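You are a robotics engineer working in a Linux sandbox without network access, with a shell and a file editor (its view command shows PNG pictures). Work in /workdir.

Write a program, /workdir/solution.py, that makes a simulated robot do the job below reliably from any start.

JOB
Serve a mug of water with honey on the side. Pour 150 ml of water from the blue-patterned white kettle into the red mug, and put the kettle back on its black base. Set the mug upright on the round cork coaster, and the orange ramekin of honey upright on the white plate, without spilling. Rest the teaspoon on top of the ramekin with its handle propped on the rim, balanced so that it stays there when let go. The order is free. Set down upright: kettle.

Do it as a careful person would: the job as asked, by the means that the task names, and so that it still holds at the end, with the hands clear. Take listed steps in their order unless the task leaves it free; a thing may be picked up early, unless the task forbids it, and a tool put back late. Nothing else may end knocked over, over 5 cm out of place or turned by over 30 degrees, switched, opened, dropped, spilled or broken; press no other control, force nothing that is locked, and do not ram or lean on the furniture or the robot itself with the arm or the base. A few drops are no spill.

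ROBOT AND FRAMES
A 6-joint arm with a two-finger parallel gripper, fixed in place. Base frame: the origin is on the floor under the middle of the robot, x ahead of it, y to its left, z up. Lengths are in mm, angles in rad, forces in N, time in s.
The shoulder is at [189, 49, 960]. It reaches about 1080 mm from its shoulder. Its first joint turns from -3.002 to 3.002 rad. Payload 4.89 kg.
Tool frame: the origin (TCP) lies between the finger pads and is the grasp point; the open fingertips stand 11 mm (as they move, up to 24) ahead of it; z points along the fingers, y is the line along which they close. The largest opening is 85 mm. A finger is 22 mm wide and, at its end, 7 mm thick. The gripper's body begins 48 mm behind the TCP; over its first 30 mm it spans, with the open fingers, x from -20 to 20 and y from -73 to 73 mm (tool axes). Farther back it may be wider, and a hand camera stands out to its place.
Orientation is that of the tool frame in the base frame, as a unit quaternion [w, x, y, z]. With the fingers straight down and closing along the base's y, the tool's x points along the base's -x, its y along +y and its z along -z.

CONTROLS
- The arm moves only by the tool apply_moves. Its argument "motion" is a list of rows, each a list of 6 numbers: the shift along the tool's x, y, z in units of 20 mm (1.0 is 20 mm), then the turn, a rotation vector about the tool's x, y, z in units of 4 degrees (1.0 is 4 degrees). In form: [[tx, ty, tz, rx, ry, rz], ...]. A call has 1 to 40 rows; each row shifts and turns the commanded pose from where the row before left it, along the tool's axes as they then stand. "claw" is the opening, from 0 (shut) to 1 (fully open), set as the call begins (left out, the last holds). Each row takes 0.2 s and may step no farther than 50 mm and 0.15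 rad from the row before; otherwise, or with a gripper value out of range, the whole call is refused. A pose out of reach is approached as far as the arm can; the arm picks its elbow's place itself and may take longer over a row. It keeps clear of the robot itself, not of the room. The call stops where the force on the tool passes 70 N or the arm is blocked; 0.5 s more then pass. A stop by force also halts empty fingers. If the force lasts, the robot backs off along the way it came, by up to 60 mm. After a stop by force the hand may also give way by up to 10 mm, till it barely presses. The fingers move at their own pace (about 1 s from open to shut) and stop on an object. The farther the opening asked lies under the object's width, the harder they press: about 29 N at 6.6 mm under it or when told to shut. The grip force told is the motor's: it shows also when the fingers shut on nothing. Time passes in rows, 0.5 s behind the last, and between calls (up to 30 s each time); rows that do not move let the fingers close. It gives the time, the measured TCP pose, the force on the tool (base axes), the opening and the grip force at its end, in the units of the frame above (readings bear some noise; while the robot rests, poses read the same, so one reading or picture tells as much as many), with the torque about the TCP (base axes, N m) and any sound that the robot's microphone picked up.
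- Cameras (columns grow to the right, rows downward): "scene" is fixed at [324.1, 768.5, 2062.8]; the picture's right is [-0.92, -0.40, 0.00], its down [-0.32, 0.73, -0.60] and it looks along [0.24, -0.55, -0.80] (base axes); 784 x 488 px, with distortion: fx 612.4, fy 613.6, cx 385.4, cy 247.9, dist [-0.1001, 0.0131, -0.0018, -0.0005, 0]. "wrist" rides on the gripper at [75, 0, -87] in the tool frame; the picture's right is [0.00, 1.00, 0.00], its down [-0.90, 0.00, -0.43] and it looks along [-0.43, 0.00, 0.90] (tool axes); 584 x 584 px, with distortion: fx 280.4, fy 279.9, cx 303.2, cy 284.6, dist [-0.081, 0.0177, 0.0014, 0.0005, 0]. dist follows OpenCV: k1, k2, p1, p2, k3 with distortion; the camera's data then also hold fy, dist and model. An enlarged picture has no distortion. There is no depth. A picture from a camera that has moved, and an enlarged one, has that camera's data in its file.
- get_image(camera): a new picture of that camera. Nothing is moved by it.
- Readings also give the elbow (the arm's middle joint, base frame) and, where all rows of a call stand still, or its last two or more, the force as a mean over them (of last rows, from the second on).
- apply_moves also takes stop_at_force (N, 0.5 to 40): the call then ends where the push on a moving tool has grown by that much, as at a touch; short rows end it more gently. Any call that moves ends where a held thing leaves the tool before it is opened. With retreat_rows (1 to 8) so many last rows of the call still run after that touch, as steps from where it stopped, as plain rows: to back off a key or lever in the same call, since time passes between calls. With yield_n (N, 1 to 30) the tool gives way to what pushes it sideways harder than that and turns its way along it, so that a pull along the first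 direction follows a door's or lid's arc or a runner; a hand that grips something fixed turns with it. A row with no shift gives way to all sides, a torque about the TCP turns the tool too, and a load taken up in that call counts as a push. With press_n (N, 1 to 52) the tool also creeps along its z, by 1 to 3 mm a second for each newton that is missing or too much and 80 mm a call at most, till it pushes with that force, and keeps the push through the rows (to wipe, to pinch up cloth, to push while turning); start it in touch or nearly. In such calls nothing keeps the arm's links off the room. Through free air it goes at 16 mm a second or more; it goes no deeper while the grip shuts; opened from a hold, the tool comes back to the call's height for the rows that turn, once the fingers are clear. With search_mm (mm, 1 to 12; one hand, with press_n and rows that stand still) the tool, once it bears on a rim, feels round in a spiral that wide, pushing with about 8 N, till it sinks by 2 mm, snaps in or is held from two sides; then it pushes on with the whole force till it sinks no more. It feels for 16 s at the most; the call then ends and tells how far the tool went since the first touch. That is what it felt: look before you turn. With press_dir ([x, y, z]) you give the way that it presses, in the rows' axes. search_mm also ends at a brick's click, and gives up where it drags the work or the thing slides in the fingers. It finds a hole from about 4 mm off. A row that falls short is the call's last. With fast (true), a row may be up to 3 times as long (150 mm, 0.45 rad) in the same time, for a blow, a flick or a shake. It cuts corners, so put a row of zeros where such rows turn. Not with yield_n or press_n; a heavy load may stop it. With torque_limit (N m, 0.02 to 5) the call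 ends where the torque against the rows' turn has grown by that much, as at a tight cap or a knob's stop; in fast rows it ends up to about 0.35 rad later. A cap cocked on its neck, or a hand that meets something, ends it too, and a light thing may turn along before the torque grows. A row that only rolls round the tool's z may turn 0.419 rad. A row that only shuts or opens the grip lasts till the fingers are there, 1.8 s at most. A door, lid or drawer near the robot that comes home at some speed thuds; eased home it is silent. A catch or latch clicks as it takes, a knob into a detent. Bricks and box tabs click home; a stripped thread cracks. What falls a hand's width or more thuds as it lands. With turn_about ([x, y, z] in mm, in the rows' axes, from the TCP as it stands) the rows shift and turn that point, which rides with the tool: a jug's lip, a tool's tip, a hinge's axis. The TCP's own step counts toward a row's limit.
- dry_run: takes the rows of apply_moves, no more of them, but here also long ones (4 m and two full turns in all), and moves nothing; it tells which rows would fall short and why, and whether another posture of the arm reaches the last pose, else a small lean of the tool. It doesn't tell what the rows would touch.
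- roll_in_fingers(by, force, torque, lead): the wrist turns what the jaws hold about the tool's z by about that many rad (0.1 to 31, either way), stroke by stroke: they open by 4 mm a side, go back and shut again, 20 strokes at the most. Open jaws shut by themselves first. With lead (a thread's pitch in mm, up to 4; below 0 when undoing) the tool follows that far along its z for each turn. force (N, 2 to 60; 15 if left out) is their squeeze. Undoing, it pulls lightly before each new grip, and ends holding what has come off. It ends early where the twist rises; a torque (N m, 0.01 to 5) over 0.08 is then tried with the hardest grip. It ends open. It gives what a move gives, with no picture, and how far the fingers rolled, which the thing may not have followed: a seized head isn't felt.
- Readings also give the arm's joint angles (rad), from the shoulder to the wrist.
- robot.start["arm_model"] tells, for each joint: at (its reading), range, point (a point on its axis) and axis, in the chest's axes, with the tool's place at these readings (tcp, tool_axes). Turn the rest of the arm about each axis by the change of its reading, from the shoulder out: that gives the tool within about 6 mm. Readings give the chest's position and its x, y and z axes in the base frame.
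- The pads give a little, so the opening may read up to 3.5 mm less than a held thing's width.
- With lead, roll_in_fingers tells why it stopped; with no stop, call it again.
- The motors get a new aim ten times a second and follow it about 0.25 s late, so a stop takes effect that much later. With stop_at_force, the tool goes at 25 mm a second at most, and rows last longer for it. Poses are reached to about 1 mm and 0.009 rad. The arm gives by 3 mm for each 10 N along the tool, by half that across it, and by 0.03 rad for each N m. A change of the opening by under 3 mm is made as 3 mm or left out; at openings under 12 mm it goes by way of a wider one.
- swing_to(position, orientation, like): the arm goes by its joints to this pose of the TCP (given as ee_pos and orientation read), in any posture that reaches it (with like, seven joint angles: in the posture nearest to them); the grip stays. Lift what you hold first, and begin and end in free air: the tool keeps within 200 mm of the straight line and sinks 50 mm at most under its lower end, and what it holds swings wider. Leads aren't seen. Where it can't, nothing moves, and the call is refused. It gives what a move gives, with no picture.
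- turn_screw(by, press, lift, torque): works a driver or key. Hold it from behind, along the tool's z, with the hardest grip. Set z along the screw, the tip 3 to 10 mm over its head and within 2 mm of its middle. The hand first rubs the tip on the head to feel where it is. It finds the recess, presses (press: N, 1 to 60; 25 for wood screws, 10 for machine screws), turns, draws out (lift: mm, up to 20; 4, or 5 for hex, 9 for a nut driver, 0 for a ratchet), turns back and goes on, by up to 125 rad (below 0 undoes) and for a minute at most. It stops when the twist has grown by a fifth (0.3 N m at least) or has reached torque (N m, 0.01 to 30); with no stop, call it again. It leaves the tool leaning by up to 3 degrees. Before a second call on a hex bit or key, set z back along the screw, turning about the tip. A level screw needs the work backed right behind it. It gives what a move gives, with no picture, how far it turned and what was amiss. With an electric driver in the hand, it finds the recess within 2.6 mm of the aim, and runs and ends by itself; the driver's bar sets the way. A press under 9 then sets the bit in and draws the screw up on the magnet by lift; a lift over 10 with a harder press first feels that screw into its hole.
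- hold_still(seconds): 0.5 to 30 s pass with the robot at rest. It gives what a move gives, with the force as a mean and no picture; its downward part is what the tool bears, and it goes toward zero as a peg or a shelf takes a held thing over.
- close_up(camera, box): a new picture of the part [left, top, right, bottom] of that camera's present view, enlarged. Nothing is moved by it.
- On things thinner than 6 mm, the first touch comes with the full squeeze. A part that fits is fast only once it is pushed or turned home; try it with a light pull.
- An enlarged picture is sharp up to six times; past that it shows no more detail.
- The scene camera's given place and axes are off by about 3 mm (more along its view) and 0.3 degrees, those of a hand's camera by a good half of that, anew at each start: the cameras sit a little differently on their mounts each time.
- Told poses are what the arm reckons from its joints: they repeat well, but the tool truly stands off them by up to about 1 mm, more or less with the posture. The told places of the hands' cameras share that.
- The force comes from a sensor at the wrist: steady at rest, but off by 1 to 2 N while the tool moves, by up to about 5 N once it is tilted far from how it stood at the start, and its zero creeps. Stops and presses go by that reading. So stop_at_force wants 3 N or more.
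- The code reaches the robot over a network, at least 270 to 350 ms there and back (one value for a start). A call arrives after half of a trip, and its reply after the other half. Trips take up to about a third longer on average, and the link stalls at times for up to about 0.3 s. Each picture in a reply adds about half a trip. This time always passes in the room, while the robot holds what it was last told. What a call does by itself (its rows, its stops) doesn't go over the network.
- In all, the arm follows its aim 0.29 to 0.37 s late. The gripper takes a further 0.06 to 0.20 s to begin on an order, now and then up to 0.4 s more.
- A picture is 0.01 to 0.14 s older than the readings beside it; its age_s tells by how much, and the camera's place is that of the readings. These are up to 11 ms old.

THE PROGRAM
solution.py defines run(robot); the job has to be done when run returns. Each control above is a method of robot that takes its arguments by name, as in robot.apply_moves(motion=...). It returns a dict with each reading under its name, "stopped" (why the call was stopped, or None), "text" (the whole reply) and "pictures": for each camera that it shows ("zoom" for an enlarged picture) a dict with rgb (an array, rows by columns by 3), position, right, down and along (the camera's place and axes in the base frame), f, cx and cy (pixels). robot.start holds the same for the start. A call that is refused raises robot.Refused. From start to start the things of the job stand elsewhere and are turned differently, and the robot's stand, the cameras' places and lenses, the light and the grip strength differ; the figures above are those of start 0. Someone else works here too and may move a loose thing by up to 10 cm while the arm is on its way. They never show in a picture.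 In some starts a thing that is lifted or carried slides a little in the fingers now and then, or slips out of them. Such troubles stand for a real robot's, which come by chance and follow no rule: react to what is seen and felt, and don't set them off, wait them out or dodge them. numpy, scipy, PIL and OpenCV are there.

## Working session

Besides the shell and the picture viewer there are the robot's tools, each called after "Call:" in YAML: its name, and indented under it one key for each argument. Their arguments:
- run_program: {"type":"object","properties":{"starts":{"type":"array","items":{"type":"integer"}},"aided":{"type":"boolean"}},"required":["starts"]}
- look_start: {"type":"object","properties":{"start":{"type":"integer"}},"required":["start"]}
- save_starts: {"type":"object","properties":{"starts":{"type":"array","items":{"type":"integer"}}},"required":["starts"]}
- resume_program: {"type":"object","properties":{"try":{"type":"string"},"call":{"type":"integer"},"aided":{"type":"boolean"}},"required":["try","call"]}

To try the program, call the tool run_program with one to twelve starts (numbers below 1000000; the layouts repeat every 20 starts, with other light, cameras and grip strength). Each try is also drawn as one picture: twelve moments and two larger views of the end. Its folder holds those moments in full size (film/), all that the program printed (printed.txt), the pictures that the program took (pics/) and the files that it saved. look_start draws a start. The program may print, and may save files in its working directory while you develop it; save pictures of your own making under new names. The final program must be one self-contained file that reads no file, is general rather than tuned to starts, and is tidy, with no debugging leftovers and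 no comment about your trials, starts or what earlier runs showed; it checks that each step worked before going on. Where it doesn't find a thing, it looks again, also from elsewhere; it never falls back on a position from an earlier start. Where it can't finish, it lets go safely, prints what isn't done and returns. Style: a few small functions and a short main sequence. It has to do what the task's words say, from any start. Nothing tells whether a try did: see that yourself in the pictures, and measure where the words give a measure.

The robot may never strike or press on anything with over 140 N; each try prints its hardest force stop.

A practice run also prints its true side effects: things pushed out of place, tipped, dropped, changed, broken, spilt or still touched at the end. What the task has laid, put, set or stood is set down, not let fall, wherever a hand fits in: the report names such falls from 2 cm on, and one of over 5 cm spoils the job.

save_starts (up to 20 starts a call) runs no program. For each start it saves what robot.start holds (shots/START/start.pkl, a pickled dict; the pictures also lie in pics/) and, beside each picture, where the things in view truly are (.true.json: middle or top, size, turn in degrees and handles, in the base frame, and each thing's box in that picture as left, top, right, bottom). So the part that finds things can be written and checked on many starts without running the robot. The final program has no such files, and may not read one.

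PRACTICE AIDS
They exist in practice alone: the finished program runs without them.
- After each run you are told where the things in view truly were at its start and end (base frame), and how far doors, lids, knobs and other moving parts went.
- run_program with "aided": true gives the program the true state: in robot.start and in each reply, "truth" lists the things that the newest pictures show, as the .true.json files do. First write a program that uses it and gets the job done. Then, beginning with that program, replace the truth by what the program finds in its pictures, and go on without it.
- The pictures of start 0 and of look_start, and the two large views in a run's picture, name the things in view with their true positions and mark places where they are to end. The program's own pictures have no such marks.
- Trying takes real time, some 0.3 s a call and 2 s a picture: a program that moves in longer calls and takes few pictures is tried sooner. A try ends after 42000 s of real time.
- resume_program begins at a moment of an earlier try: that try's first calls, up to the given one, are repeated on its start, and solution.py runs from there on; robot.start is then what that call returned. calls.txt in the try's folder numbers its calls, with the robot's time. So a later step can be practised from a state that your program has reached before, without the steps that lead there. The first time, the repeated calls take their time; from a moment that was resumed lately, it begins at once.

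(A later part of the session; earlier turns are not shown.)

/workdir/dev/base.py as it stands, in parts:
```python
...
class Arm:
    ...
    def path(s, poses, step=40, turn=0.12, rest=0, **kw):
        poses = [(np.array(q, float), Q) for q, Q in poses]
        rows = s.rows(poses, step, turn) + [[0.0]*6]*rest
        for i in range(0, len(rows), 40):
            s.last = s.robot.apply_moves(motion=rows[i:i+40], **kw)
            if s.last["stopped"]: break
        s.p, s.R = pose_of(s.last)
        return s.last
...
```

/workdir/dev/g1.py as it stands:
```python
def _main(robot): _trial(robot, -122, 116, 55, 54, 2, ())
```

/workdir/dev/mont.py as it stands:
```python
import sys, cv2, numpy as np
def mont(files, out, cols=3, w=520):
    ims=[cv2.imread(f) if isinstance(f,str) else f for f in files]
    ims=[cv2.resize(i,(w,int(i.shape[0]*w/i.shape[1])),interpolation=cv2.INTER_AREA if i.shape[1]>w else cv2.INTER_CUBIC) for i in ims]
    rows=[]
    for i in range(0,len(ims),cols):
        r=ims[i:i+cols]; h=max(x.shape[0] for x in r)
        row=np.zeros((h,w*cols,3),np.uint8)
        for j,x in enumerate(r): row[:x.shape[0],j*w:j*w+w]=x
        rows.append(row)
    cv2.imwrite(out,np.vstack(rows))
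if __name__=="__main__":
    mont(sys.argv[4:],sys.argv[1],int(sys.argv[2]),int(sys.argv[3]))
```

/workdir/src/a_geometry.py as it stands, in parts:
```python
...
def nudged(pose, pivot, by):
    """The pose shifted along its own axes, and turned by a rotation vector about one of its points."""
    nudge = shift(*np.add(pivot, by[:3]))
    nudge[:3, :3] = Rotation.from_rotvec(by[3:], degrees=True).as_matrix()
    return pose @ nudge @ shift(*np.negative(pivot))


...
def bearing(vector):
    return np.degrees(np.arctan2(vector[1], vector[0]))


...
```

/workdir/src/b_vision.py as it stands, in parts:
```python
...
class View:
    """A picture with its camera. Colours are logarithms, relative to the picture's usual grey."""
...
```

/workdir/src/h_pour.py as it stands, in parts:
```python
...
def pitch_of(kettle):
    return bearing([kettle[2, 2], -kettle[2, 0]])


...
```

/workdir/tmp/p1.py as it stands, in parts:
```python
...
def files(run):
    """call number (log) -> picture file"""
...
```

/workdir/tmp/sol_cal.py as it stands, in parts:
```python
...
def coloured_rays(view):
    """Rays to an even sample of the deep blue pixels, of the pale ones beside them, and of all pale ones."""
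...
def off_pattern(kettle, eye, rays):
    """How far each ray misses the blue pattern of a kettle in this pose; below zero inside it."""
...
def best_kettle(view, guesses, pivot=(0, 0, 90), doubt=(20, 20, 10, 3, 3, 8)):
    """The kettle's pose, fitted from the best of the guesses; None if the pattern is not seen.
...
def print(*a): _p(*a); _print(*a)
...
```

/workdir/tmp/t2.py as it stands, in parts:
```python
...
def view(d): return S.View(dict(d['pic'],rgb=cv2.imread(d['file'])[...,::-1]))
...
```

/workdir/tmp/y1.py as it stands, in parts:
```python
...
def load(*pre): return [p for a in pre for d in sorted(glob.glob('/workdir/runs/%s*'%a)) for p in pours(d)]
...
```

```bash
cd /workdir; cat dev/mock.py; cat runs/023_start1010/printed.txt | head -50; sed -n 70,125p runs/023_start1010/log.txt | cut -c1-260
```

```text
"""Kinematic stand-in for the robot, with perfect sight, to test the planner and the logic."""
import sys,pickle,time,glob,types
sys.path.insert(0,'/workdir/tmp')
from lay import layout
S=types.ModuleType('S'); exec(''.join(open(f).read() for f in sorted(glob.glob('/workdir/src/*.py'))),S.__dict__)
S2=types.ModuleType('S2'); exec(''.join(open(f).read() for f in sorted(glob.glob('/workdir/src/*.py'))).replace('joints[2] > 0.3','joints[2] > 0.05'),S2.__dict__)
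import numpy as np
from scipy.spatial.transform import Rotation
np.set_printoptions(suppress=True,precision=1,linewidth=200)
shift,spin,inv,norm=S.shift,S.spin,S.inv,S.norm
class Refused(Exception): pass
class Mock:
    Refused=Refused
    def __init__(s,i,moves=None):
        s.start=pickle.load(open(f'/workdir/shots/{i}/start.pkl','rb')); s.k=S2.Arm(s); s.least=(9,''); s.pose=s.k.pose; s.q=s.k.joints
        s.T={k:shift(*c)@spin('z',y) for k,(c,y) in layout(i).items()}; s.T['base']=S.raised(s.T['kettle'],-16)
        for k,d in (moves or {}).items(): s.T[k]=shift(*d,0)@s.T[k]
        s.t=0; s.gap=85; s.held=None; s.ml=0; s.pics=0; s.calls=0; s.onset=65+i%8
    def reply(s,stopped=None):
        x,y,z,w=Rotation.from_matrix(s.pose[:3,:3]).as_quat(); s.calls+=1
        return {'orientation':[w,x,y,z],'ee_pos':s.pose[:3,3],'joint angles':np.insert(s.q,2,0),'finger_gap':s.gap,'finger_force':29*(s.gap<10 or bool(s.held)),'stopped':stopped,'time':s.t,'mean force':[0,0,(-15.2+s.ml/102)*(s.held=='kettle')]}
    def tick(s,dt):
        s.t+=dt
        if s.held=='kettle':
            h=max(0,21*(S.tilt_of(s.T['kettle'])-s.onset)-s.ml); s.ml+=h*(1-np.exp(-dt/3.5))
    def floor(s,n):
        z=915
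        for k,r in (('coaster',48),('plate',50),('base',20),('ramekin',30)):
            if k!=n and S.apart(s.T[k],s.T[n])<r and (k!='ramekin' or n=='spoon'): z=max(z,s.T[k][2,3]+S.SEAT[k])
        return z
    def apply_moves(s,motion,claw=None,stop_at_force=None):
        assert len(motion)<=40
        if claw is not None:
            s.gap=claw*85
            if claw>0: s.held=None; s.T['kettle']=S.standing(s.T['kettle'])
            else:
                n=min(('mug','ramekin','spoon','kettle'),key=lambda n:abs(norm((inv(s.T[n])@s.pose)[:3,3])-{'mug':97,'ramekin':66,'spoon':30,'kettle':168}[n]))
                s.phi=0; s.held=n; s.inh=inv(s.pose)@s.T[n]; s.gap=35 if n=='kettle' else 4
        s.tick(.3)
        for r in motion:
            assert norm(r[:3])*20<=50 and np.radians(norm(r[3:])*4)<=.15
            d=shift(*np.array(r[:3])*20); d[:3,:3]=Rotation.from_rotvec(np.array(r[3:])*4,degrees=True).as_matrix()
            s.pose=s.pose@d; q=s.k.solve(s.pose,s.q)
            if q is None: print('   MOCK: near a limit',s.q,s.pose[:3,3]); return s.reply('limit')
            s.q=q; s.least=min(s.least,(round(float(q[2]),2),sys._getframe(2).f_code.co_name)); s.tick(max(.2,norm(r[:3])*20/25) if stop_at_force else .2)
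            if s.held: s.T[s.held]=s.pose@s.inh
            if s.held=='kettle' and s.phi==0 and 936<s.T['kettle'][2,3]<960:
                d=S.heading_of(s.pose)-3-S.bearing(s.T['kettle'][:,0]); c=s.pose[:3,3]; s.T['kettle']=shift(*c)@spin('z',d)@shift(*-c)@s.T['kettle']; s.inh=inv(s.pose)@s.T['kettle']
            if s.held=='kettle' and 'slip' in sys.argv:
                roll=S.tilt_of(s.T['kettle']); s.phi=getattr(s,'phi',0)
                lo=np.interp(roll,[35,55,68],[0,14,29]); hi=np.interp(roll,[0,30,62],[-3,14,29]); want=s.phi+.5*(np.clip(s.phi,min(lo,hi),max(lo,hi))-s.phi)
                s.inh=spin('z',want-s.phi)@s.inh; s.phi=want
            if stop_at_force and ((s.held and s.T[s.held][2,3]<s.floor(s.held)) or s.pose[2,3]<938.5): s.tick(.5); return s.reply('touch')
        s.tick(.5); return s.reply()
    def swing_to(s,position,orientation,like):
        s.q=np.array(like)[S.JOINTS]; s.pose=s.k.links(s.q)[0]; s.tick(3.5); return s.reply()
    def hold_still(s,seconds):
        s.tick(.6+seconds/2); r=s.reply(); s.tick(.25+seconds/2); r['time']=s.t; return r
def go(i,moves=None,verbose=False):
    m=Mock(i,moves); log=[]
    def look(arm,*a,**k): m.pics+=1; m.tick(.4); return types.SimpleNamespace(enlarged=lambda *a:None)
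    S.Arm.look=look
    S.scene_guess=lambda v,n: shift(*m.T[n][:2,3]+[9,-8],915)
    def spot(v,n,near,reach):
        if np.abs((m.T[n]-near)[:2,3]).max()>reach: return None
        return shift(*m.T[n][:2,3],near[2,3])@spin('z',S.bearing(m.T[n][:,0]) if n in('mug','spoon') else 0)
    S.spot=spot; S.spot_kettle=lambda arm:m.T['kettle']; S.best_kettle=lambda v,g,*a:m.T['kettle']; S.water_in=lambda v,p:m.ml*(m.ml>34); S.sharpened=lambda v,k,p:k; S.best_circle=lambda v,n,*a:(m.T[n],1)
    def travel(arm,options,touching=None,**k):
        options=list(options); t0=time.time(); risks={}
        def risk(a,route,then,t): r=RISK(a,route,then,t); risks[id(route[-1]),len(route),round(route[0][2,3])]=r; return r
        S.Arm.risk=risk; mv=[]
        def move(a,*p,**kw): mv.append(p); S.Arm.move=MOVE; return MOVE(a,*p,**kw)
        S.Arm.move=move
        try: out=TRAVEL(arm,options,touching,**k)
        finally: S.Arm.move=MOVE
        p=mv[0]; rank=[j for j,o in enumerate(options) if o[0] is out[0]][0]; r=risks[id(p[-1]),len(p),round(p[0][2,3])]
        f=sys._getframe(1); who=f.f_code.co_name+':'+str(f.f_locals.get('name',arm.held))
        log.append((who,rank,len(p),r,time.time()-t0))
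        if verbose: print('  %6.1f %-22s rank %d route %d (z %.0f) risk %.1f  to %s  q %s  %.1fs'%(m.t,who,rank,len(p),p[0][2,3],r,out[0][:3,3],np.round(arm.joints,2),time.time()-t0))
        return out
    S.Arm.travel=travel
    S.run(m)
    print(i,m.least,'time %.0f calls %d pics %d ml %.0f plan %.0fs'%(m.t,m.calls,m.pics,m.ml,sum(l[4] for l in log)),' '.join('%s[r%d,%d,%.0f]'%l[:4] for l in log if l[3]>3 or l[2]>1 or 'kettle:' in l[0] and l[1]))
TRAVEL,RISK,MOVE=S.Arm.travel,S.Arm.risk,S.Arm.move
if __name__=='__main__':
    ids=[int(a) for a in sys.argv[1:] if a.isdigit()]
    for i in ids or range(20): go(i,verbose='v' in sys.argv)
The mug holds 0 ml
Trouble: the kettle is not in the hand
Trouble: the kettle is not in the hand
Trouble: the kettle is not in the hand
Trouble: the kettle is not in the hand
Trouble: there is no clear way
The mug holds 0 ml
Trouble: there is no clear way
The mug holds 0 ml
Trouble: there is no clear way
Trouble: there is no clear way
Trouble: there is no clear way
Trouble: there is no clear way
Trouble: there is no clear way
Trouble: there is no clear way
Trouble: there is no clear way
Trouble: there is no clear way
Trouble: there is no clear way
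Not done: water in the mug, kettle on its base; spoon on the ramekin
 86 165.8 == right_kettle wall 1112 []
 88 169.6 kettle [ 795.7  201.1 1064.5] tilt 50.0 pitch 50.0 beta 106.3 tcp [-123.1    8.2   97.1] phi 61.6 psi -0.9 lean 1.1 gap 20.4 agree 0.99 
 88 169.6 sharp pitch 50.62 side 0.4 
 90 173.1 kettle [ 791.2  216.3 1046.8] tilt 37.7 pitch 37.7 beta 105.0 tcp [-122.4    8.1   95.3] phi 49.0 psi -0.1 lean 0.0 gap 26.5 agree 0.97 
 92 176.8 kettle [ 780.3  246.6 1039.6] tilt 20.5 pitch 20.5 beta 105.5 tcp [-121.6    7.5   93.6] phi 41.3 psi -0.9 lean -0.1 gap 30.9 agree 0.97 
 94 180.4 kettle [ 770.4  280.  1041.1] tilt 1.4 pitch 1.3 beta 106.7 tcp [-120.7    7.5   91.7] phi 38.2 psi -1.8 lean -0.5 gap 32.8 agree 0.94 
 94 180.4 == peek wall 1344 ['base', 0.0, 215.0]
 96 184.9 kettle [ 921.4  200.8 1011.8] tilt 1.1 pitch 1.0 beta 89.7 tcp [-120.4    6.6   91.9] phi 36.7 psi -2.3 lean -0.5 gap 34.0 agree 0.92 
 97 184.9 spot base 130 score 0.43 [1066.9   71.5  915. ] 
 99 191.9 kettle [1073.6   43.1  962.5] tilt 6.7 pitch 4.4 beta 22.3 tcp [-122.     5.3   91.5] phi 34.6 psi 14.3 lean -2.6 gap 36.8 agree 0.89 
101 196.0 kettle None 467 
101 196.0 kettle None 467 
101 196.0 Trouble: the kettle is not in the hand
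101 196.0 == return_kettle wall 1406 []
101 196.0 == right_kettle wall 1406 []
101 196.0 == peek wall 1406 ['base', 0.0, 215.0]
103 202.8 kettle [ 843.5  179.4 1026.5] tilt 3.8 pitch 2.3 beta 94.0 tcp [-120.4    4.    89.4] phi 32.5 psi -6.7 lean -4.0 gap 37.2 agree 0.91 
104 202.8 spot base 130 score 0.41 [1065.5   70.7  915. ] 
106 210.0 kettle [1086.1   39.1  966.5] tilt 3.4 pitch 1.1 beta 25.9 tcp [-120.8    4.8   90.5] phi 32.8 psi 11.0 lean -2.3 gap 37.6 agree 0.90 
108 214.1 kettle None 217 
108 214.1 kettle None 217 
108 214.1 Trouble: the kettle is not in the hand
108 214.1 == return_kettle wall 1478 []
108 214.1 == right_kettle wall 1478 []
108 214.1 == peek wall 1478 ['base', 0.0, 215.0]
110 220.8 kettle None 169 
110 220.8 kettle None 169 
110 220.8 Trouble: the kettle is not in the hand
110 220.8 == return_kettle wall 1504 []
110 220.8 == right_kettle wall 1504 []
110 220.8 == peek wall 1504 ['base', 0.0, 215.0]
112 223.6 kettle None 167 
112 223.6 kettle None 167 
112 223.6 Trouble: the kettle is not in the hand
112 223.6 == set_down wall 1515 []
113 234.2     apply_moves  None [855.8, 57.9, 1023.9] F [-2.0, -4.8, -12.4] gap 38.0 20.7 []
114 236.5     apply_moves STOP stopped in row 7: the force on the tool changed by as much as was asked; the commanded pose now lies on the row's line, as far along as the tool got [856.2, 57.3, 1016.5] F [-1.8, -5.4, -10.5] gap 38.0 20.6 []
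116 240.6 == bring_mug wall 1576 []
118 246.4 spot coaster 140 score 0.81 [585.5 217.1 915. ] 
118 246.4 Trouble: there is no clear way
120 258.6 == bring_mug wall 1652 []
122 261.3 spot coaster 140 score 0.74 [589.  218.1 915. ] 
124 264.0 spot mug 140 score 1.00 [736.2 405.3 915. ] 
124 264.0 == measure wall 1679 []
127 265.8 spot mug 8 score 1.00 [736.5 405.9 915. ] 
127 265.8 WATER 0.0 view 57.7
127 265.8 The mug holds 0 ml
127 265.8 == take_kettle wall 1691 []
130 270.3 kettle [827.7 178.3 914.8] tilt 0.3 pitch -0.3 beta 23.5 tcp [-335.2 -102.5  218.5] phi -89.7 psi 66.3 lean 30.3 gap 54.8 agree 0.99 
130 270.3 spot_kettle (array([827.7, 178.3, 931. ]), np.float64(95.5))
130 270.3 Trouble: there is no clear way
130 270.3 == bring_mug wall 1715 []
132 277.5 spot coaster 140 score 0.76 [590.3 218.4 915. ] 
134 281.4 spot mug 140 score 1.00 [736.7 406.  915. ] 
134 281.4 == pick_up wall 1762 ['mug']
136 284.1 spot mug 140 score 1.00 [737.5 406.2 915. ] 
```

```bash
cd /workdir; cat tmp/g1.py tmp/g2.py tmp/p1.py; python3 tmp/g1.py 023; python3 tmp/g2.py 023_start1010 50 112
```

```text
import glob,re,sys,numpy as np
out=[]
for r in sorted(sum((glob.glob('runs/%s_*'%b) for b in sys.argv[1:]),[])):
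    try: L=open(r+'/log.txt').read().split('\n')
    except: continue
    ph=None;cur=None
    for l in L:
        if '== take_kettle' in l: cur={'run':r[5:],'F':None,'take':[],'pour':[],'right':[],'ret':[]}; ph='take'; out.append(cur)
        if cur is None: continue
        if '== pour' in l: ph='pour'
        if '== right_kettle' in l and ph=='pour': ph='right'
        if "== peek" in l and "'base'" in l: ph='ret'
        if '== set_down' in l or '== measure' in l: ph=None
        m=re.search(r'gap ([\d.]+) ([\d.]+) \[',l)
        if m and ph=='take' and float(m[2])>5: cur['F']=float(m[2])
        m=re.search(r'tilt (\S+) pitch (\S+) beta (\S+) tcp \[\s*(\S+)\s+(\S+)\s+(\S+)\s*\] phi (\S+) psi (\S+) lean (\S+) gap (\S+)',l)
        if m and ph: cur[ph].append([float(x) for x in m.groups()])
        if 'kettle None' in l and ph: cur[ph].append([np.nan]*10)
for c in sorted(out,key=lambda c:c['F'] or 0):
    if not c['ret'] or not c['pour']: continue
    t=c['take'][-1];p=c['pour'][-1];r=c['right'][-1] if c['right'] else p
    print('%-14s F %.0f take z%.0f phi%.0f | pour z%.0f phi%.0f | up z%.0f phi%.0f gap%.0f | psi'%(c['run'],c['F'],t[5],t[6],p[5],p[6],r[5],r[6],r[9]),' '.join('%.0f'%x[7] for x in c['ret']))
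import pickle,sys,numpy as np
sys.path.insert(0,'.')
exec(''.join(open(f).read() for f in sorted(__import__('glob').glob('src/*.py'))))
np.set_printoptions(suppress=True,precision=1,linewidth=200)
L=pickle.load(open(sys.argv[1]+'/log.pkl','rb'))
for n in range(int(sys.argv[2]),int(sys.argv[3])):
    s=L['states'].get(n); name,kw,r=L['calls'][n-1]
    if s is None or name!='get_image': continue
    P=s['pose']; k=P@s['in_hand']; h=inv(s['in_hand'])
    print(n,'t %.1f hand dip %.1f head %.1f roll %.1f'%(0,-np.degrees(np.arcsin(P[2,2])),heading_of(P),bearing([-P[2,1],P[2,0]])),'| pitch %.1f side %.1f'%(pitch_of(k),np.degrees(np.arcsin(k[2,1]))),'tcp',h[:3,3],'psi %.1f lean %.1f'%(bearing(h[:,2])+90,-np.degrees(np.arcsin(h[2,2]))),L['calls'][n-2][2].get('force'),L['calls'][n-2][2].get('ft_torque'),L['calls'][n-2][2].get('finger_gap'))
import pickle,glob,json,sys,numpy as np
def files(run):
    """call number (log) -> picture file"""
    L=pickle.load(open(run+'/log.pkl','rb')); fs=sorted(f for f in glob.glob(run+'/pics/*.png') if not f.split('/')[-1].startswith('000'))
    J=[json.load(open(f[:-3]+'json')) for f in fs]; out={}; j=0
    for i,(name,kw,r) in enumerate(L['calls']):
        if name in('get_image','close_up'):
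            p=next(iter(r['pictures'].values())); k=j
            while k<len(fs) and not (np.allclose(J[k]['position'],p['position'],atol=.2) and abs(J[k]['f']-p['f'])<.5 and np.allclose(J[k]['along'],p['along'],atol=2e-3) and abs(J[k]['cx']-p['cx'])<.5): k+=1
            if k<len(fs): out[i+1]=fs[k]; j=k+1
    return out
if __name__=='__main__':
    F=files(sys.argv[1]); print(*[F[int(n)] for n in sys.argv[2:]])
023_start1010  F 21 take z113 phi47 | pour z97 phi70 | up z92 phi38 gap33 | psi -2 14 nan nan -7 11 nan nan nan nan nan nan
023_start1017  F 21 take z111 phi49 | pour z102 phi78 | up z96 phi44 gap32 | psi 2 -2 -2
023_start1017  F 21 take z113 phi50 | pour z103 phi80 | up z98 phi44 gap32 | psi 2 -0 -0
023_start1017  F 21 take z111 phi48 | pour z102 phi78 | up z95 phi42 gap32 | psi -2 1 -1 -0
023_start1011  F 23 take z111 phi52 | pour z103 phi81 | up z98 phi48 gap30 | psi -0 1 1
023_start1011  F 23 take z112 phi51 | pour z103 phi82 | up z97 phi46 gap31 | psi -0 -1 -1
023_start1001  F 27 take z114 phi54 | pour z106 phi83 | up z97 phi48 gap29 | psi -4 2 -1 1 -3 1 -0
023_start1001  F 27 take z114 phi54 | pour z107 phi84 | up z100 phi50 gap30 | psi 1 -1 1 -1 -1
023_start1013  F 30 take z112 phi56 | pour z106 phi83 | up z100 phi54 gap28 | psi -0 1 1
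023_start1013  F 30 take z112 phi56 | pour z106 phi83 | up z100 phi54 gap28 | psi -1 1 -0
023_start1006  F 31 take z114 phi57 | pour z106 phi85 | up z103 phi60 gap26 | psi 1 -0 -0 -0
023_start1008  F 31 take z114 phi57 | pour z109 phi56 | up z108 phi54 gap35 | psi -3 -2 -2
023_start1008  F 32 take z113 phi57 | pour z96 phi72 | up z94 phi53 gap25 | psi -2 1 0
023_start1006  F 33 take z114 phi57 | pour z106 phi86 | up z103 phi60 gap27 | psi 1 -1 -1
023_start1008  F 33 take z112 phi58 | pour z104 phi85 | up z101 phi60 gap26 | psi 0 1 0 0 -1 -2
023_start1008  F 34 take z113 phi58 | pour z101 phi81 | up z99 phi58 gap25 | psi 1 -1 -0
023_start1000  F 35 take z112 phi55 | pour z104 phi81 | up z98 phi53 gap26 | psi 0 -1 -3 -2 -1
023_start1000  F 35 take z113 phi55 | pour z102 phi78 | up z98 phi51 gap28 | psi -1 1 -0
023_start1009  F 36 take z114 phi58 | pour z106 phi85 | up z105 phi71 gap22 | psi 0 4 -3 -1 -2 -1 -1
023_start1019  F 36 take z113 phi56 | pour z107 phi83 | up z102 phi55 gap27 | psi 1 2 -4 0 -0
023_start1019  F 36 take z114 phi58 | pour z108 phi84 | up z103 phi58 gap26 | psi -0 0 0 1
023_start1019  F 37 take z114 phi56 | pour z108 phi84 | up z103 phi58 gap26 | psi -2 -0 -1
023_start1019  F 37 take z112 phi56 | pour z106 phi82 | up z104 phi60 gap25 | psi -1 1 -1 -1 -1
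023_start1015  F 38 take z112 phi57 | pour z103 phi80 | up z100 phi62 gap22 | psi -1 -1 -0
023_start1009  F 41 take z110 phi56 | pour z105 phi84 | up z102 phi65 gap23 | psi -1 -1 -0 -0
023_start1015  F 43 take z106 phi60 | pour z98 phi73 | up z94 phi57 gap22 | psi -2 4 -3 -2 -3
023_start1002  F 44 take z112 phi61 | pour z102 phi79 | up z100 phi64 gap22 | psi -0 2 1 -1 -1 -1
023_start1009  F 44 take z112 phi60 | pour z106 phi85 | up z104 phi70 gap22 | psi 0 -0 -0 -0
023_start1002  F 44 take z110 phi62 | pour z100 phi77 | up z99 phi64 gap20 | psi -2 -1 -1Traceback (most recent call last):
  File "/workdir/tmp/g2.py", line 5, in <module>
    L=pickle.load(open(sys.argv[1]+'/log.pkl','rb'))
                  ~~~~^^^^^^^^^^^^^^^^^^^^^^^^^^^^^
FileNotFoundError: [Errno 2] No such file or directory: '023_start1010/log.pkl'
```

```bash
cd /workdir; sed -n 40,72p runs/023_start1010/log.txt | cut -c1-220; echo; sed -n 40,110p runs/023_start1000/log.txt | cut -c1-220
```

```text
 58 113.8 kettle [ 915.    44.2 1002.8] tilt 19.9 pitch 19.9 beta 54.0 tcp [-120.6    7.   112.8] phi 47.4 psi -0.2 lean -0.5 gap 42.4 agree 0.93 
 58 113.8 == pour wall 281 []
 58 113.8 == tilt_over_mug wall 281 []
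 58 113.8 == peek wall 281 ['mug', 20.0, 225.0]
 60 122.5 kettle [ 508.9  402.3 1018. ] tilt 23.5 pitch 23.4 beta 134.5 tcp [-121.3    5.7  108.1] phi 43.9 psi 0.4 lean -0.2 gap 41.6 agree 0.90 
 61 122.5 spot mug 130 score 0.89 [738.  404.2 915. ] 
 63 129.0 kettle [ 784.8  218.7 1081.5] tilt 20.3 pitch 20.3 beta 104.7 tcp [-120.8    5.7  107.8] phi 43.8 psi 0.3 lean 0.1 gap 41.6 agree 0.92 
 65 132.6 kettle [ 788.8  194.1 1103.7] tilt 37.9 pitch 37.9 beta 105.8 tcp [-121.3    5.9  108.5] phi 43.4 psi -1.2 lean -0.4 gap 41.6 agree 0.93 
 67 135.5 kettle [ 797.5  196.3 1110.4] tilt 44.4 pitch 44.4 beta 104.9 tcp [-120.6    6.1  107. ] phi 46.4 psi 0.3 lean -0.1 gap 38.9 agree 0.91 
 69 139.4 kettle [ 788.1  195.9 1098.1] tilt 50.7 pitch 50.7 beta 104.9 tcp [-121.2    7.5  103.1] phi 49.2 psi -1.5 lean -1.1 gap 33.2 agree 0.95 
 69 139.4 sharp pitch 49.29 side 0.5 
 71 142.3 kettle [ 793.1  200.1 1082.7] tilt 54.3 pitch 54.3 beta 104.4 tcp [-121.9    7.1  101.8] phi 54.5 psi 0.1 lean -0.6 gap 27.9 agree 0.97 
 71 142.3 sharp pitch 54.31 side 1.1 
 73 145.0 kettle [ 790.9  203.8 1069.9] tilt 56.9 pitch 56.9 beta 105.5 tcp [-122.3    7.6  100.6] phi 59.5 psi -0.6 lean -0.3 gap 23.9 agree 0.98 
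 73 145.0 sharp pitch 56.34 side 0.8 
 75 147.4 kettle [ 795.5  202.2 1070.5] tilt 58.0 pitch 58.0 beta 105.4 tcp [-122.9    7.7   99.6] phi 64.3 psi -0.7 lean 0.3 gap 21.2 agree 0.98 
 75 147.4 sharp pitch 58.13 side 0.4 
 77 149.8 kettle [ 795.6  197.  1070.3] tilt 59.0 pitch 59.0 beta 105.4 tcp [-122.6    7.6   99.5] phi 66.9 psi 0.1 lean 0.8 gap 19.1 agree 0.99 
 77 149.8 sharp pitch 59.67 side 0.8 
 79 152.1 kettle [ 795.8  196.3 1070.7] tilt 59.5 pitch 59.5 beta 106.7 tcp [-122.6    8.3   99.1] phi 68.9 psi -1.3 lean 0.9 gap 18.1 agree 0.99 
 79 152.1 sharp pitch 60.24 side 0.5 
 82 156.8       load 1162.8 roll 136.69
 83 156.8 kettle [ 795.3  204.1 1079.6] tilt 65.1 pitch 65.1 beta 105.5 tcp [-122.9    8.3   97.2] phi 71.6 psi -0.3 lean 0.5 gap 16.0 agree 0.98 
 83 156.8 sharp pitch 64.76 side 0.8 
 84 159.9       load 1126.1 roll 136.23
 85 165.8       load 1126.1 roll 136.23
 86 165.8 kettle [ 795.4  201.9 1080.5] tilt 66.1 pitch 66.1 beta 105.0 tcp [-123.     8.3   96.7] phi 70.1 psi -0.2 lean -0.2 gap 16.0 agree 0.99 
 86 165.8 sharp pitch 64.76 side 0.8 
 86 165.8 BRIM 64.76
 86 165.8 == return_kettle wall 1112 []
 86 165.8 == right_kettle wall 1112 []
 88 169.6 kettle [ 795.7  201.1 1064.5] tilt 50.0 pitch 50.0 beta 106.3 tcp [-123.1    8.2   97.1] phi 61.6 psi -0.9 lean 1.1 gap 20.4 agree 0.99 
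 88 169.6 sharp pitch 50.62 side 0.4 

 58 119.9 kettle [ 883.   -60.6 1025.6] tilt 21.8 pitch 21.7 beta 53.2 tcp [-123.4    5.9  112.9] phi 55.4 psi -1.6 lean -1.2 gap 35.7 agree 0.95 
 58 119.9 == pour wall 301 []
 58 119.9 == tilt_over_mug wall 301 []
 58 119.9 == peek wall 301 ['mug', 20.0, 225.0]
 60 128.7 kettle [ 438.7  300.7 1014.1] tilt 20.1 pitch 20.1 beta 135.8 tcp [-123.4    6.3  112.5] phi 55.5 psi -1.2 lean -1.1 gap 35.7 agree 0.93 
 61 128.7 spot mug 130 score 0.94 [704.5 297.2 915. ] 
 63 135.5 kettle [ 758.   108.2 1080.2] tilt 19.9 pitch 19.9 beta 105.6 tcp [-123.2    6.7  112.2] phi 55.3 psi -0.7 lean -0.2 gap 35.7 agree 0.94 
 65 139.0 kettle [ 759.7   93.  1105.6] tilt 33.8 pitch 33.8 beta 106.0 tcp [-123.3    6.4  112.2] phi 59.0 psi -1.2 lean -0.3 gap 32.3 agree 0.95 
 67 142.5 kettle [ 761.4  107.8 1103.3] tilt 42.2 pitch 42.2 beta 106.8 tcp [-124.7    6.8  106.1] phi 68.7 psi -0.9 lean 1.7 gap 22.8 agree 0.98 
 69 145.6 kettle [ 766.    78.7 1102.9] tilt 50.7 pitch 50.7 beta 105.8 tcp [-124.8    6.3  103.2] phi 69.4 psi -1.2 lean -0.0 gap 20.5 agree 0.98 
 69 145.6 sharp pitch 49.26 side 0.8 
 71 148.6 kettle [ 768.5   77.  1083.7] tilt 58.3 pitch 58.3 beta 105.8 tcp [-124.8    7.4  103.7] phi 70.6 psi -1.9 lean -0.1 gap 20.1 agree 0.99 
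 71 148.6 sharp pitch 57.47 side 1.2 
 73 151.3 kettle [ 769.7   77.7 1072.3] tilt 62.3 pitch 62.3 beta 106.2 tcp [-125.4    7.1  103.4] phi 71.3 psi -1.8 lean 0.7 gap 19.8 agree 0.98 
 73 151.3 sharp pitch 61.42 side 1.4 
 76 156.1       load 1143.4 roll 140.60
 77 156.1 kettle [ 767.3   97.9 1077.2] tilt 63.2 pitch 63.2 beta 108.5 tcp [-125.9    8.2  102.9] phi 77.4 psi -3.0 lean 2.2 gap 18.2 agree 0.99 
 77 156.1 sharp pitch 63.99 side 1.5 
 78 159.3       load 1141.4 roll 140.60
 80 162.1       load 1149.5 roll 144.81
 81 162.1 kettle [ 771.8   87.7 1081. ] tilt 67.2 pitch 67.2 beta 107.1 tcp [-126.2    7.3  101.6] phi 77.6 psi -1.3 lean 1.5 gap 17.9 agree 0.99 
 81 162.1 sharp pitch 66.62 side 1.2 
 82 165.4       load 1147.5 roll 144.81
 84 168.3       load 1124.0 roll 147.93
 85 168.3 kettle [ 770.    83.9 1084.1] tilt 70.3 pitch 70.3 beta 106.6 tcp [-126.3    7.2  101.9] phi 77.6 psi -1.4 lean 1.3 gap 17.9 agree 0.99 
 85 168.3 sharp pitch 69.65 side 1.3 
 86 171.6       load 1097.5 roll 147.93
 87 177.4       load 1082.2 roll 147.93
 88 177.4 kettle [ 768.7   84.7 1083.5] tilt 69.8 pitch 69.8 beta 106.6 tcp [-126.3    7.4  102.2] phi 78.1 psi -1.9 lean 1.2 gap 17.9 agree 0.99 
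 88 177.4 sharp pitch 69.58 side 1.4 
 88 177.4 BRIM 69.58
 88 177.4 == return_kettle wall 1870 []
 88 177.4 == right_kettle wall 1870 []
 90 181.7 kettle [ 770.3   85.8 1070.8] tilt 51.9 pitch 51.9 beta 106.9 tcp [-125.6    7.   101.5] phi 71.4 psi -1.3 lean 1.6 gap 18.2 agree 0.98 
 90 181.7 sharp pitch 51.55 side 0.8 
 92 185.7 kettle [ 759.7  111.1 1047.5] tilt 32.7 pitch 32.7 beta 107.0 tcp [-125.1    8.   101.5] phi 65.4 psi -1.9 lean 1.0 gap 21.3 agree 0.98 
 94 189.4 kettle [ 754.3  134.3 1031.3] tilt 17.2 pitch 17.2 beta 106.3 tcp [-123.7    7.6   99.4] phi 55.8 psi -1.1 lean 1.3 gap 24.7 agree 0.97 
 96 192.8 kettle [ 742.6  158.8 1035.8] tilt 3.5 pitch 3.1 beta 106.5 tcp [-123.3    7.2   96.8] phi 51.0 psi -1.5 lean 0.2 gap 27.0 agree 0.95 
 98 195.7 kettle [ 746.2  171.  1045. ] tilt 2.8 pitch -2.8 beta 105.5 tcp [-123.3    6.7   98. ] phi 51.3 psi -1.1 lean 1.2 gap 27.7 agree 0.95 
 98 195.7 == peek wall 2422 ['base', 0.0, 215.0]
100 199.9 kettle [910.  132.3 988.9] tilt 2.2 pitch 2.1 beta 88.6 tcp [-122.5    5.6   97.7] phi 49.4 psi -1.1 lean 1.5 gap 28.5 agree 0.97 
101 199.9 spot base 130 score 0.53 [1035.9  -32.   915. ] 
103 208.4 kettle [1036.3  -40.5  969.2] tilt 1.8 pitch 1.4 beta 36.7 tcp [-122.5    5.6   96.6] phi 47.8 psi 0.8 lean 0.7 gap 28.9 agree 0.95 
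105 211.4 kettle [1037.   -35.4  952.3] tilt 0.8 pitch -0.7 beta 37.4 tcp [-122.4    5.9   96.8] phi 48.3 psi -0.5 lean 0.8 gap 28.9 agree 0.93 
105 211.4 == set_down wall 2727 []
106 216.1     apply_moves STOP stopped in row 13: the force on the tool changed by as much as was asked; the commanded pose now lies on the row's line, as far along as the tool got [934.3, -107.5, 1025.8] F [-1.0, -0.3, 
109 221.6 kettle [1036.   -36.7  931.2] tilt 0.1 pitch -0.0 beta 37.9 tcp [-121.4   77.    94.5] phi 47.6 psi -0.9 lean 0.2 gap 54.3 agree 0.96 
111 230.3 == measure wall 3028 []
114 233.2 spot mug 8 score 1.00 [705.1 293.1 915. ] 
114 233.2 WATER 71.6 view 57.8
114 233.2 The mug holds 72 ml
114 233.2 == take_kettle wall 3095 []
117 237.4 kettle [1038.5  -36.4  927.9] tilt 0.3 pitch 0.3 beta 1.6 tcp [-478.2   -0.5  197.9] phi -90.2 psi 88.7 lean 29.7 gap 54.3 agree 0.99 
117 237.4 spot_kettle (array([1038.5,  -36.4,  931. ]), np.float64(37.6))
121 251.4 kettle [1035.   -36.7  930.9] tilt 0.3 pitch 0.2 beta 37.6 tcp [-120.6   95.3  114.7] phi 54.6 psi -0.3 lean 0.1 gap 54.3 agree 0.95 
123 256.6     apply_moves  None [934.7, -106.5, 1046.7] F [-0.3, 0.2, 1.9] gap 54.3 0.1 []
124 259.1     apply_moves  None [933.9, -107.0, 1044.9] F [-3.0, -0.9, 2.0] gap 34.6 34.6 []
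126 263.7 kettle [1041.5  -30.3  992. ] tilt 5.3 pitch -5.2 beta 37.6 tcp [-122.5    6.2  114. ] phi 57.6 psi 0.2 lean -0.5 gap 35.0 agree 0.94 
128 268.1 kettle [ 882.1  -60.5 1025.8] tilt 21.7 pitch 21.7 beta 53.6 tcp [-122.9    6.8  111.6] phi 55.3 psi -1.7 lean -0.9 gap 35.0 agree 0.94 
128 268.1 == pour wall 3730 [73.2]
128 268.1 == tilt_over_mug wall 3730 []
128 268.1 == peek wall 3730 ['mug', 20.0, 225.0]
130 277.0 kettle [ 441.8  302.3 1014.3] tilt 19.9 pitch 19.9 beta 135.6 tcp [-123.2    7.1  111.2] phi 55.9 psi -1.1 lean -1.0 gap 35.0 agree 0.94 
131 277.0 spot mug 130 score 0.90 [704.6 297.7 915. ] 
133 284.1 kettle [ 757.2  106.9 1079.1] tilt 20.7 pitch 20.6 beta 105.7 tcp [-122.8    7.1  110.8] phi 54.9 psi -0.7 lean -0.1 gap 35.0 agree 0.95 
135 287.7 kettle [ 756.6   90.9 1108.1] tilt 35.2 pitch 35.2 beta 106.7 tcp [-123.1    7.8  107.8] phi 58.0 psi -2.9 lean -1.5 gap 30.4 agree 0.95 
137 290.8 kettle [ 766.8   92.9 1112.6] tilt 39.1 pitch 39.1 beta 105.7 tcp [-123.8    7.5  108. ] phi 63.3 psi -0.8 lean -0.3 gap 27.0 agree 0.97 
139 293.7 kettle [ 760.9   95.6 1107. ] tilt 41.1 pitch 41.1 beta 106.5 tcp [-124.7    7.8  108.3] phi 70.3 psi -1.5 lean 0.9 gap 23.6 agree 0.98 
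141 296.9 kettle [ 769.2   78.5 1104.4] tilt 49.9 pitch 49.9 beta 105.8 tcp [-125.     6.8  105.7] phi 70.1 psi -0.8 lean 0.0 gap 22.0 agree 0.99 
143 300.0 kettle [ 764.5   77.3 1081.7] tilt 58.2 pitch 58.2 beta 104.9 tcp [-125.1    7.1  105.8] phi 71.0 psi -0.6 lean -0.2 gap 21.3 agree 0.98 
143 300.0 sharp pitch 56.98 side 1.5 
```

```bash
cd /workdir; python3 dev/mont.py tmp/a.png 3 500 $(python3 tmp/p1.py runs/023_start1010 96 99 101 103 108 110); python3 tmp/g2.py runs/023_start1010 50 112
```

```text
51 t 0.0 hand dip 0.9 head 39.8 roll 55.2 | pitch 0.2 side -0.0 tcp [-122.2    6.   116.1] psi 2.0 lean 0.9 [-1.1, -4.8, -1.8] [-0.16, -0.17, 0.64] 54.0
56 t 0.0 hand dip 0.0 head 39.4 roll 53.4 | pitch 6.1 side 0.4 tcp [-121.     6.5  113.3] psi 0.5 lean -0.5 [-0.8, -5.0, -17.2] [-1.24, 1.1, 0.61] 42.0
58 t 0.0 hand dip -0.7 head 54.0 roll 67.2 | pitch 19.9 side -0.2 tcp [-120.6    7.   112.8] psi -0.2 lean -0.5 [-1.7, -5.1, -15.5] [-1.21, 0.73, 0.81] 42.4
60 t 0.0 hand dip -0.7 head 135.0 roll 67.3 | pitch 23.4 side -0.7 tcp [-121.3    5.7  108.1] psi 0.4 lean -0.2 [-2.2, -3.0, -10.3] [-1.47, -0.64, 0.1] 41.6
61 t 0.0 hand dip -0.7 head 135.0 roll 67.3 | pitch 23.4 side -0.7 tcp [-121.3    5.7  108.1] psi 0.4 lean -0.2 None None None
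63 t 0.0 hand dip 0.7 head 104.9 roll 64.1 | pitch 20.3 side 0.4 tcp [-120.8    5.7  107.8] psi 0.3 lean 0.1 [-1.8, -3.9, -11.6] [-1.51, 0.06, 0.52] 41.6
65 t 0.0 hand dip -0.5 head 105.2 roll 81.3 | pitch 37.9 side 0.6 tcp [-121.3    5.9  108.5] psi -1.2 lean -0.4 [-2.1, -4.2, -11.8] [-1.15, 0.09, 0.6] 41.6
67 t 0.0 hand dip 0.1 head 105.1 roll 90.8 | pitch 44.4 side -0.0 tcp [-120.6    6.1  107. ] psi 0.3 lean -0.1 [-1.8, -3.9, -11.1] [-1.0, 0.23, 0.53] 38.9
69 t 0.0 hand dip -0.3 head 104.8 roll 99.9 | pitch 49.3 side 0.5 tcp [-121.8    7.3  104.4] psi -0.8 lean -0.2 [-2.2, -4.6, -11.7] [-0.84, 0.2, 0.65] 33.2
71 t 0.0 hand dip 0.3 head 105.0 roll 108.9 | pitch 54.3 side 1.1 tcp [-121.9    7.8  101.7] psi -0.7 lean -0.5 [-1.8, -4.2, -11.7] [-0.74, 0.2, 0.61] 27.9
73 t 0.0 hand dip -0.1 head 105.4 roll 116.4 | pitch 56.3 side 0.8 tcp [-122.6    8.2  101.1] psi -1.2 lean 0.1 [-1.6, -4.2, -11.7] [-0.68, 0.24, 0.61] 23.9
75 t 0.0 hand dip -0.0 head 104.8 roll 122.2 | pitch 58.1 side 0.4 tcp [-123.1    7.7   99.5] psi -0.6 lean 0.1 [-1.9, -4.1, -11.7] [-0.65, 0.28, 0.59] 21.2
77 t 0.0 hand dip 0.2 head 104.7 roll 125.9 | pitch 59.7 side 0.8 tcp [-122.7    8.3   99. ] psi -0.8 lean 0.2 [-1.8, -4.3, -11.4] [-0.62, 0.31, 0.59] 19.1
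79 t 0.0 hand dip -0.4 head 105.3 roll 128.4 | pitch 60.2 side 0.5 tcp [-122.8    8.2   98.7] psi -1.2 lean 0.2 [-2.1, -3.9, -11.4] [-0.63, 0.33, 0.53] 18.1
80 t 0.0 hand dip -0.4 head 105.3 roll 128.4 | pitch 60.2 side 0.5 tcp [-122.8    8.2   98.7] psi -1.2 lean 0.2 None None None
83 t 0.0 hand dip 0.3 head 104.9 roll 136.7 | pitch 64.8 side 0.8 tcp [-123.1    8.8   97.4] psi -0.8 lean 0.5 [-1.8, -4.3, -11.4] [-0.45, 0.31, 0.6] 16.0
86 t 0.0 hand dip 0.2 head 105.0 roll 136.2 | pitch 64.8 side 0.8 tcp [-123.2    8.5   97.6] psi -0.9 lean 0.4 [-1.8, -4.1, -10.8] [-0.52, 0.41, 0.58] 16.0
88 t 0.0 hand dip 0.3 head 104.9 roll 111.6 | pitch 50.6 side 0.4 tcp [-123.1    7.7   96.7] psi -0.6 lean 0.5 [-1.5, -3.7, -11.4] [-0.93, 0.22, 0.54] 20.4
90 t 0.0 hand dip 0.4 head 105.0 roll 86.7 | pitch 37.7 side 0.4 tcp [-122.4    8.1   95.3] psi -0.1 lean 0.0 [-2.0, -4.4, -11.2] [-1.26, 0.15, 0.62] 26.5
92 t 0.0 hand dip 0.3 head 104.7 roll 61.8 | pitch 20.5 side 0.7 tcp [-121.6    7.5   93.6] psi -0.9 lean -0.1 [-1.9, -3.5, -11.3] [-1.57, 0.01, 0.54] 30.9
94 t 0.0 hand dip -0.1 head 105.0 roll 39.4 | pitch 1.3 side 0.5 tcp [-120.7    7.5   91.7] psi -1.8 lean -0.5 [-2.3, -4.2, -11.2] [-1.8, 0.01, 0.58] 32.8
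96 t 0.0 hand dip -0.1 head 87.4 roll 37.7 | pitch 1.0 side 0.4 tcp [-120.4    6.6   91.9] psi -2.3 lean -0.5 [-2.1, -4.1, -12.6] [-1.69, 0.3, 0.72] 34.0
97 t 0.0 hand dip -0.1 head 87.4 roll 37.7 | pitch 1.0 side 0.4 tcp [-120.4    6.6   91.9] psi -2.3 lean -0.5 None None None
99 t 0.0 hand dip 3.4 head 36.7 roll 37.5 | pitch 4.4 side 5.1 tcp [-122.     5.3   91.5] psi 14.3 lean -2.6 [-1.2, -4.3, -16.0] [-0.71, 1.4, 0.47] 36.8
101 t 0.0 hand dip -10.1 head 36.9 roll 34.3 | pitch -2.1 side -7.1 tcp [-122.     5.3   91.5] psi 14.3 lean -2.6 [-1.7, -5.6, -16.9] [-1.65, 0.93, 0.75] 36.8
103 t 0.0 hand dip -7.3 head 87.4 roll 34.4 | pitch 2.3 side -3.1 tcp [-120.4    4.    89.4] psi -6.7 lean -4.0 [-2.7, -4.7, -12.8] [-1.75, 0.03, 0.76] 37.2
104 t 0.0 hand dip -7.3 head 87.4 roll 34.4 | pitch 2.3 side -3.1 tcp [-120.4    4.    89.4] psi -6.7 lean -4.0 None None None
106 t 0.0 hand dip 1.0 head 36.9 roll 33.3 | pitch 1.1 side 3.2 tcp [-120.8    4.8   90.5] psi 11.0 lean -2.3 [-1.7, -4.3, -16.3] [-0.85, 1.37, 0.54] 37.6
108 t 0.0 hand dip -8.5 head 37.3 roll 32.2 | pitch -1.8 side -6.0 tcp [-120.8    4.8   90.5] psi 11.0 lean -2.3 [-0.9, -5.3, -17.1] [-1.74, 0.8, 0.6] 37.6
110 t 0.0 hand dip -5.7 head 86.9 roll 32.7 | pitch -0.8 side -3.3 tcp [-120.8    4.8   90.5] psi 11.0 lean -2.3 [-2.8, -5.0, -12.9] [-1.67, -0.2, 0.88] 38.0
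```

View /workdir/tmp/a.png

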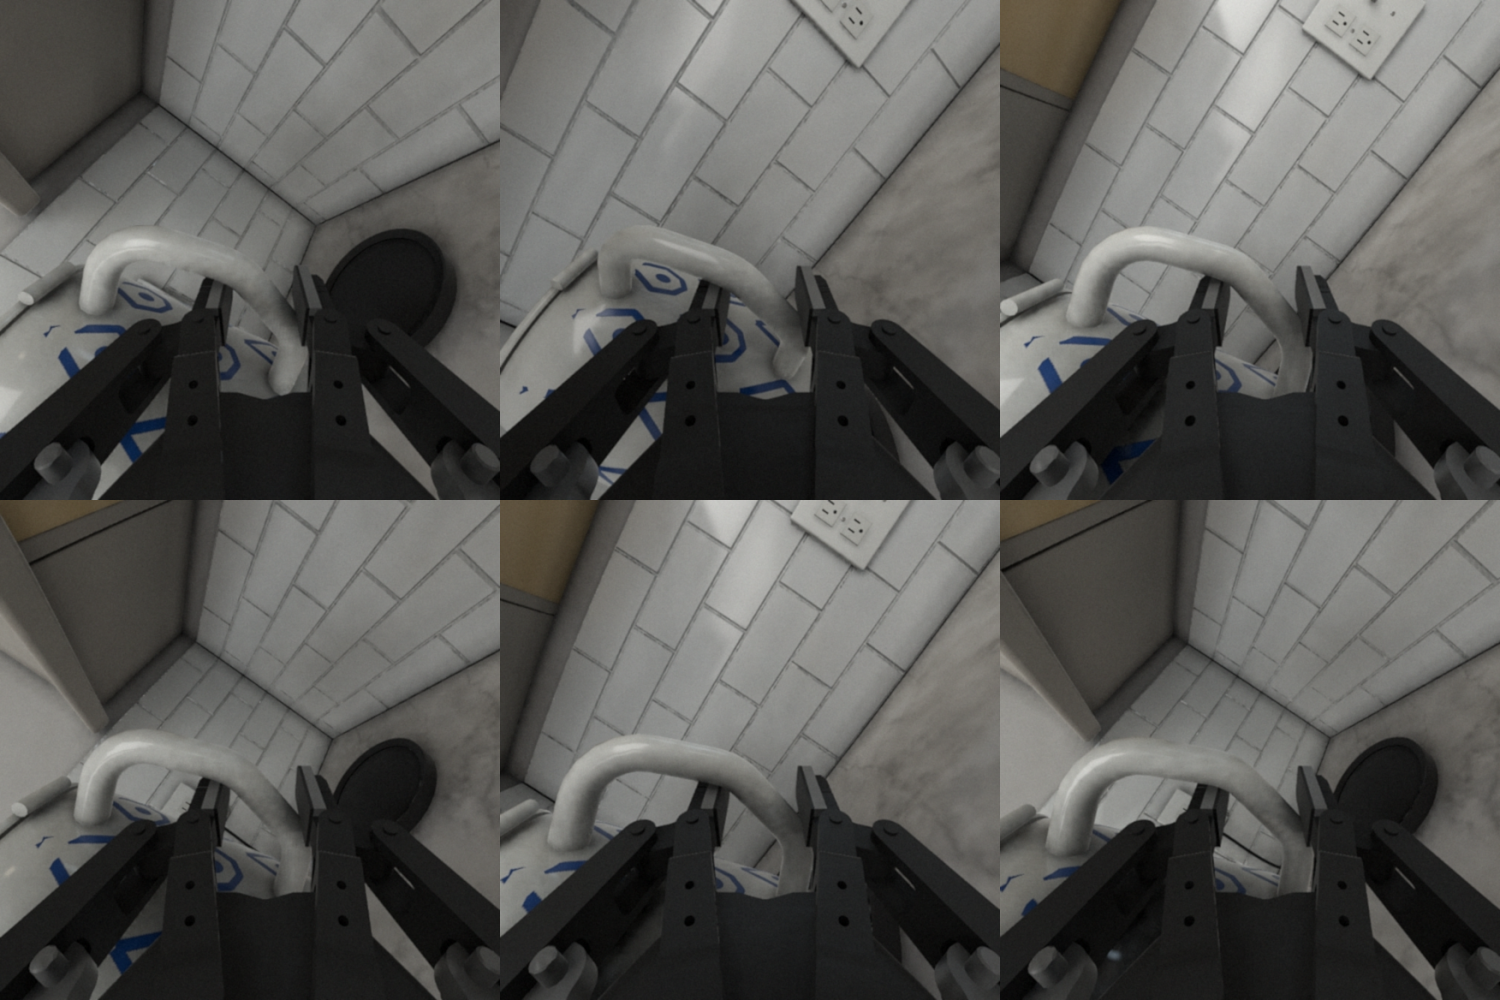

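```bash
cd /workdir; cat > tmp/h1.py <<'EOF'
import pickle,sys,glob,json,time,numpy as np
from PIL import Image
sys.path.insert(0,'tmp')
from p1 import files
exec(''.join(open(f).read() for f in sorted(glob.glob('src/*.py'))))
np.set_printoptions(suppress=True,precision=1,linewidth=200)
run='runs/023_start1010'
L=pickle.load(open(run+'/log.pkl','rb')); F=files(run)
for n in (99,101,108,110,112):
    p=dict(L['calls'][n-1][2]['pictures']['wrist']); p['rgb']=np.array(Image.open(F[n]).convert('RGB'))
    s=L['states'][n-1]; view=View(p); pivot=inv(s['in_hand'])[:3,3]
    for mix in (1,.5,.2,0):
        t=time.time()
        for swings in ((0,8,-8),(18,-18,30,-30)):
            g=[nudged(s['pose']@s['in_hand'],pivot,(0,0,0,mix*sw,t_,sw)) for t_,sw in product((0,-12,12,-24,24),swings)]
            k=best_kettle(view,g,pivot,(2,2,4,6,8,6))
            if k is not None: break
        if k is None: print(n,mix,None); continue
        h=inv(k)@s['pose']; b,_,pale=coloured_rays(view)
        print(n,mix,swings,'pitch %.1f'%pitch_of(k),h[:3,3],"phi %.1f psi %.1f lean %.1f" % (np.degrees(np.arctan2(h[2, 0], -h[2, 1])), bearing(h[:, 2]) + 90, -np.degrees(np.arcsin(h[2, 2]))),'agree %.2f'%(np.mean(off_pattern(k,view.eye,b)<.7)),len(b),'%.1fs'%(time.time()-t))
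EOF
python3 tmp/h1.py
```

```text
99 1 (0, 8, -8) pitch 4.4 [-122.     5.3   91.5] phi 34.6 psi 14.3 lean -2.6 agree 1.00 511 0.9s
99 0.5 (0, 8, -8) pitch 4.5 [-122.     5.3   91.3] phi 34.5 psi 14.2 lean -2.7 agree 1.00 511 0.9s
99 0.2 (0, 8, -8) pitch 4.5 [-122.     5.3   91.3] phi 34.4 psi 14.2 lean -2.8 agree 1.00 511 0.9s
99 0 (0, 8, -8) pitch 4.6 [-122.     5.6   91.2] phi 34.3 psi 13.9 lean -2.9 agree 1.00 511 0.9s
101 1 None
101 0.5 (0, 8, -8) pitch 1.1 [-121.1    3.3   90.2] phi 34.6 psi -12.9 lean -4.2 agree 0.99 467 0.6s
101 0.2 (0, 8, -8) pitch 1.0 [-121.1    3.3   90.3] phi 34.7 psi -12.8 lean -4.0 agree 0.99 467 0.5s
101 0 (0, 8, -8) pitch 0.9 [-121.1    3.4   90.4] phi 34.8 psi -12.8 lean -3.9 agree 0.99 467 0.6s
108 1 None
108 0.5 (18, -18, 30, -30) pitch 6.1 [-119.     4.2   86.1] phi 29.1 psi -22.7 lean -0.1 agree 0.99 217 1.2s
108 0.2 (18, -18, 30, -30) pitch 4.3 [-119.2    4.    87.7] phi 31.5 psi -21.7 lean 1.3 agree 1.00 217 1.2s
108 0 (0, 8, -8) pitch 2.6 [-119.9    1.9   88.7] phi 32.8 psi -17.7 lean 1.8 agree 0.99 217 0.5s
110 1 None
110 0.5 (18, -18, 30, -30) pitch 8.3 [-118.1    6.    85.5] phi 26.8 psi -26.7 lean 1.1 agree 0.98 169 1.1s
110 0.2 (18, -18, 30, -30) pitch 6.0 [-118.9    5.1   87.6] phi 29.8 psi -24.1 lean 2.6 agree 0.99 169 1.1s
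110 0 (0, 8, -8) pitch 3.5 [-119.8    2.3   89.2] phi 32.1 psi -18.6 lean 3.5 agree 0.99 169 0.5s
112 1 None
112 0.5 (18, -18, 30, -30) pitch 8.5 [-118.3    5.7   85.4] phi 26.5 psi -26.6 lean 0.8 agree 0.99 167 1.1s
112 0.2 (18, -18, 30, -30) pitch 5.9 [-119.     4.8   87.9] phi 29.9 psi -24.2 lean 2.4 agree 0.99 167 1.1s
112 0 (0, 8, -8) pitch 3.5 [-119.9    2.1   89.5] phi 32.1 psi -19.0 lean 3.2 agree 0.99 167 0.4s
```

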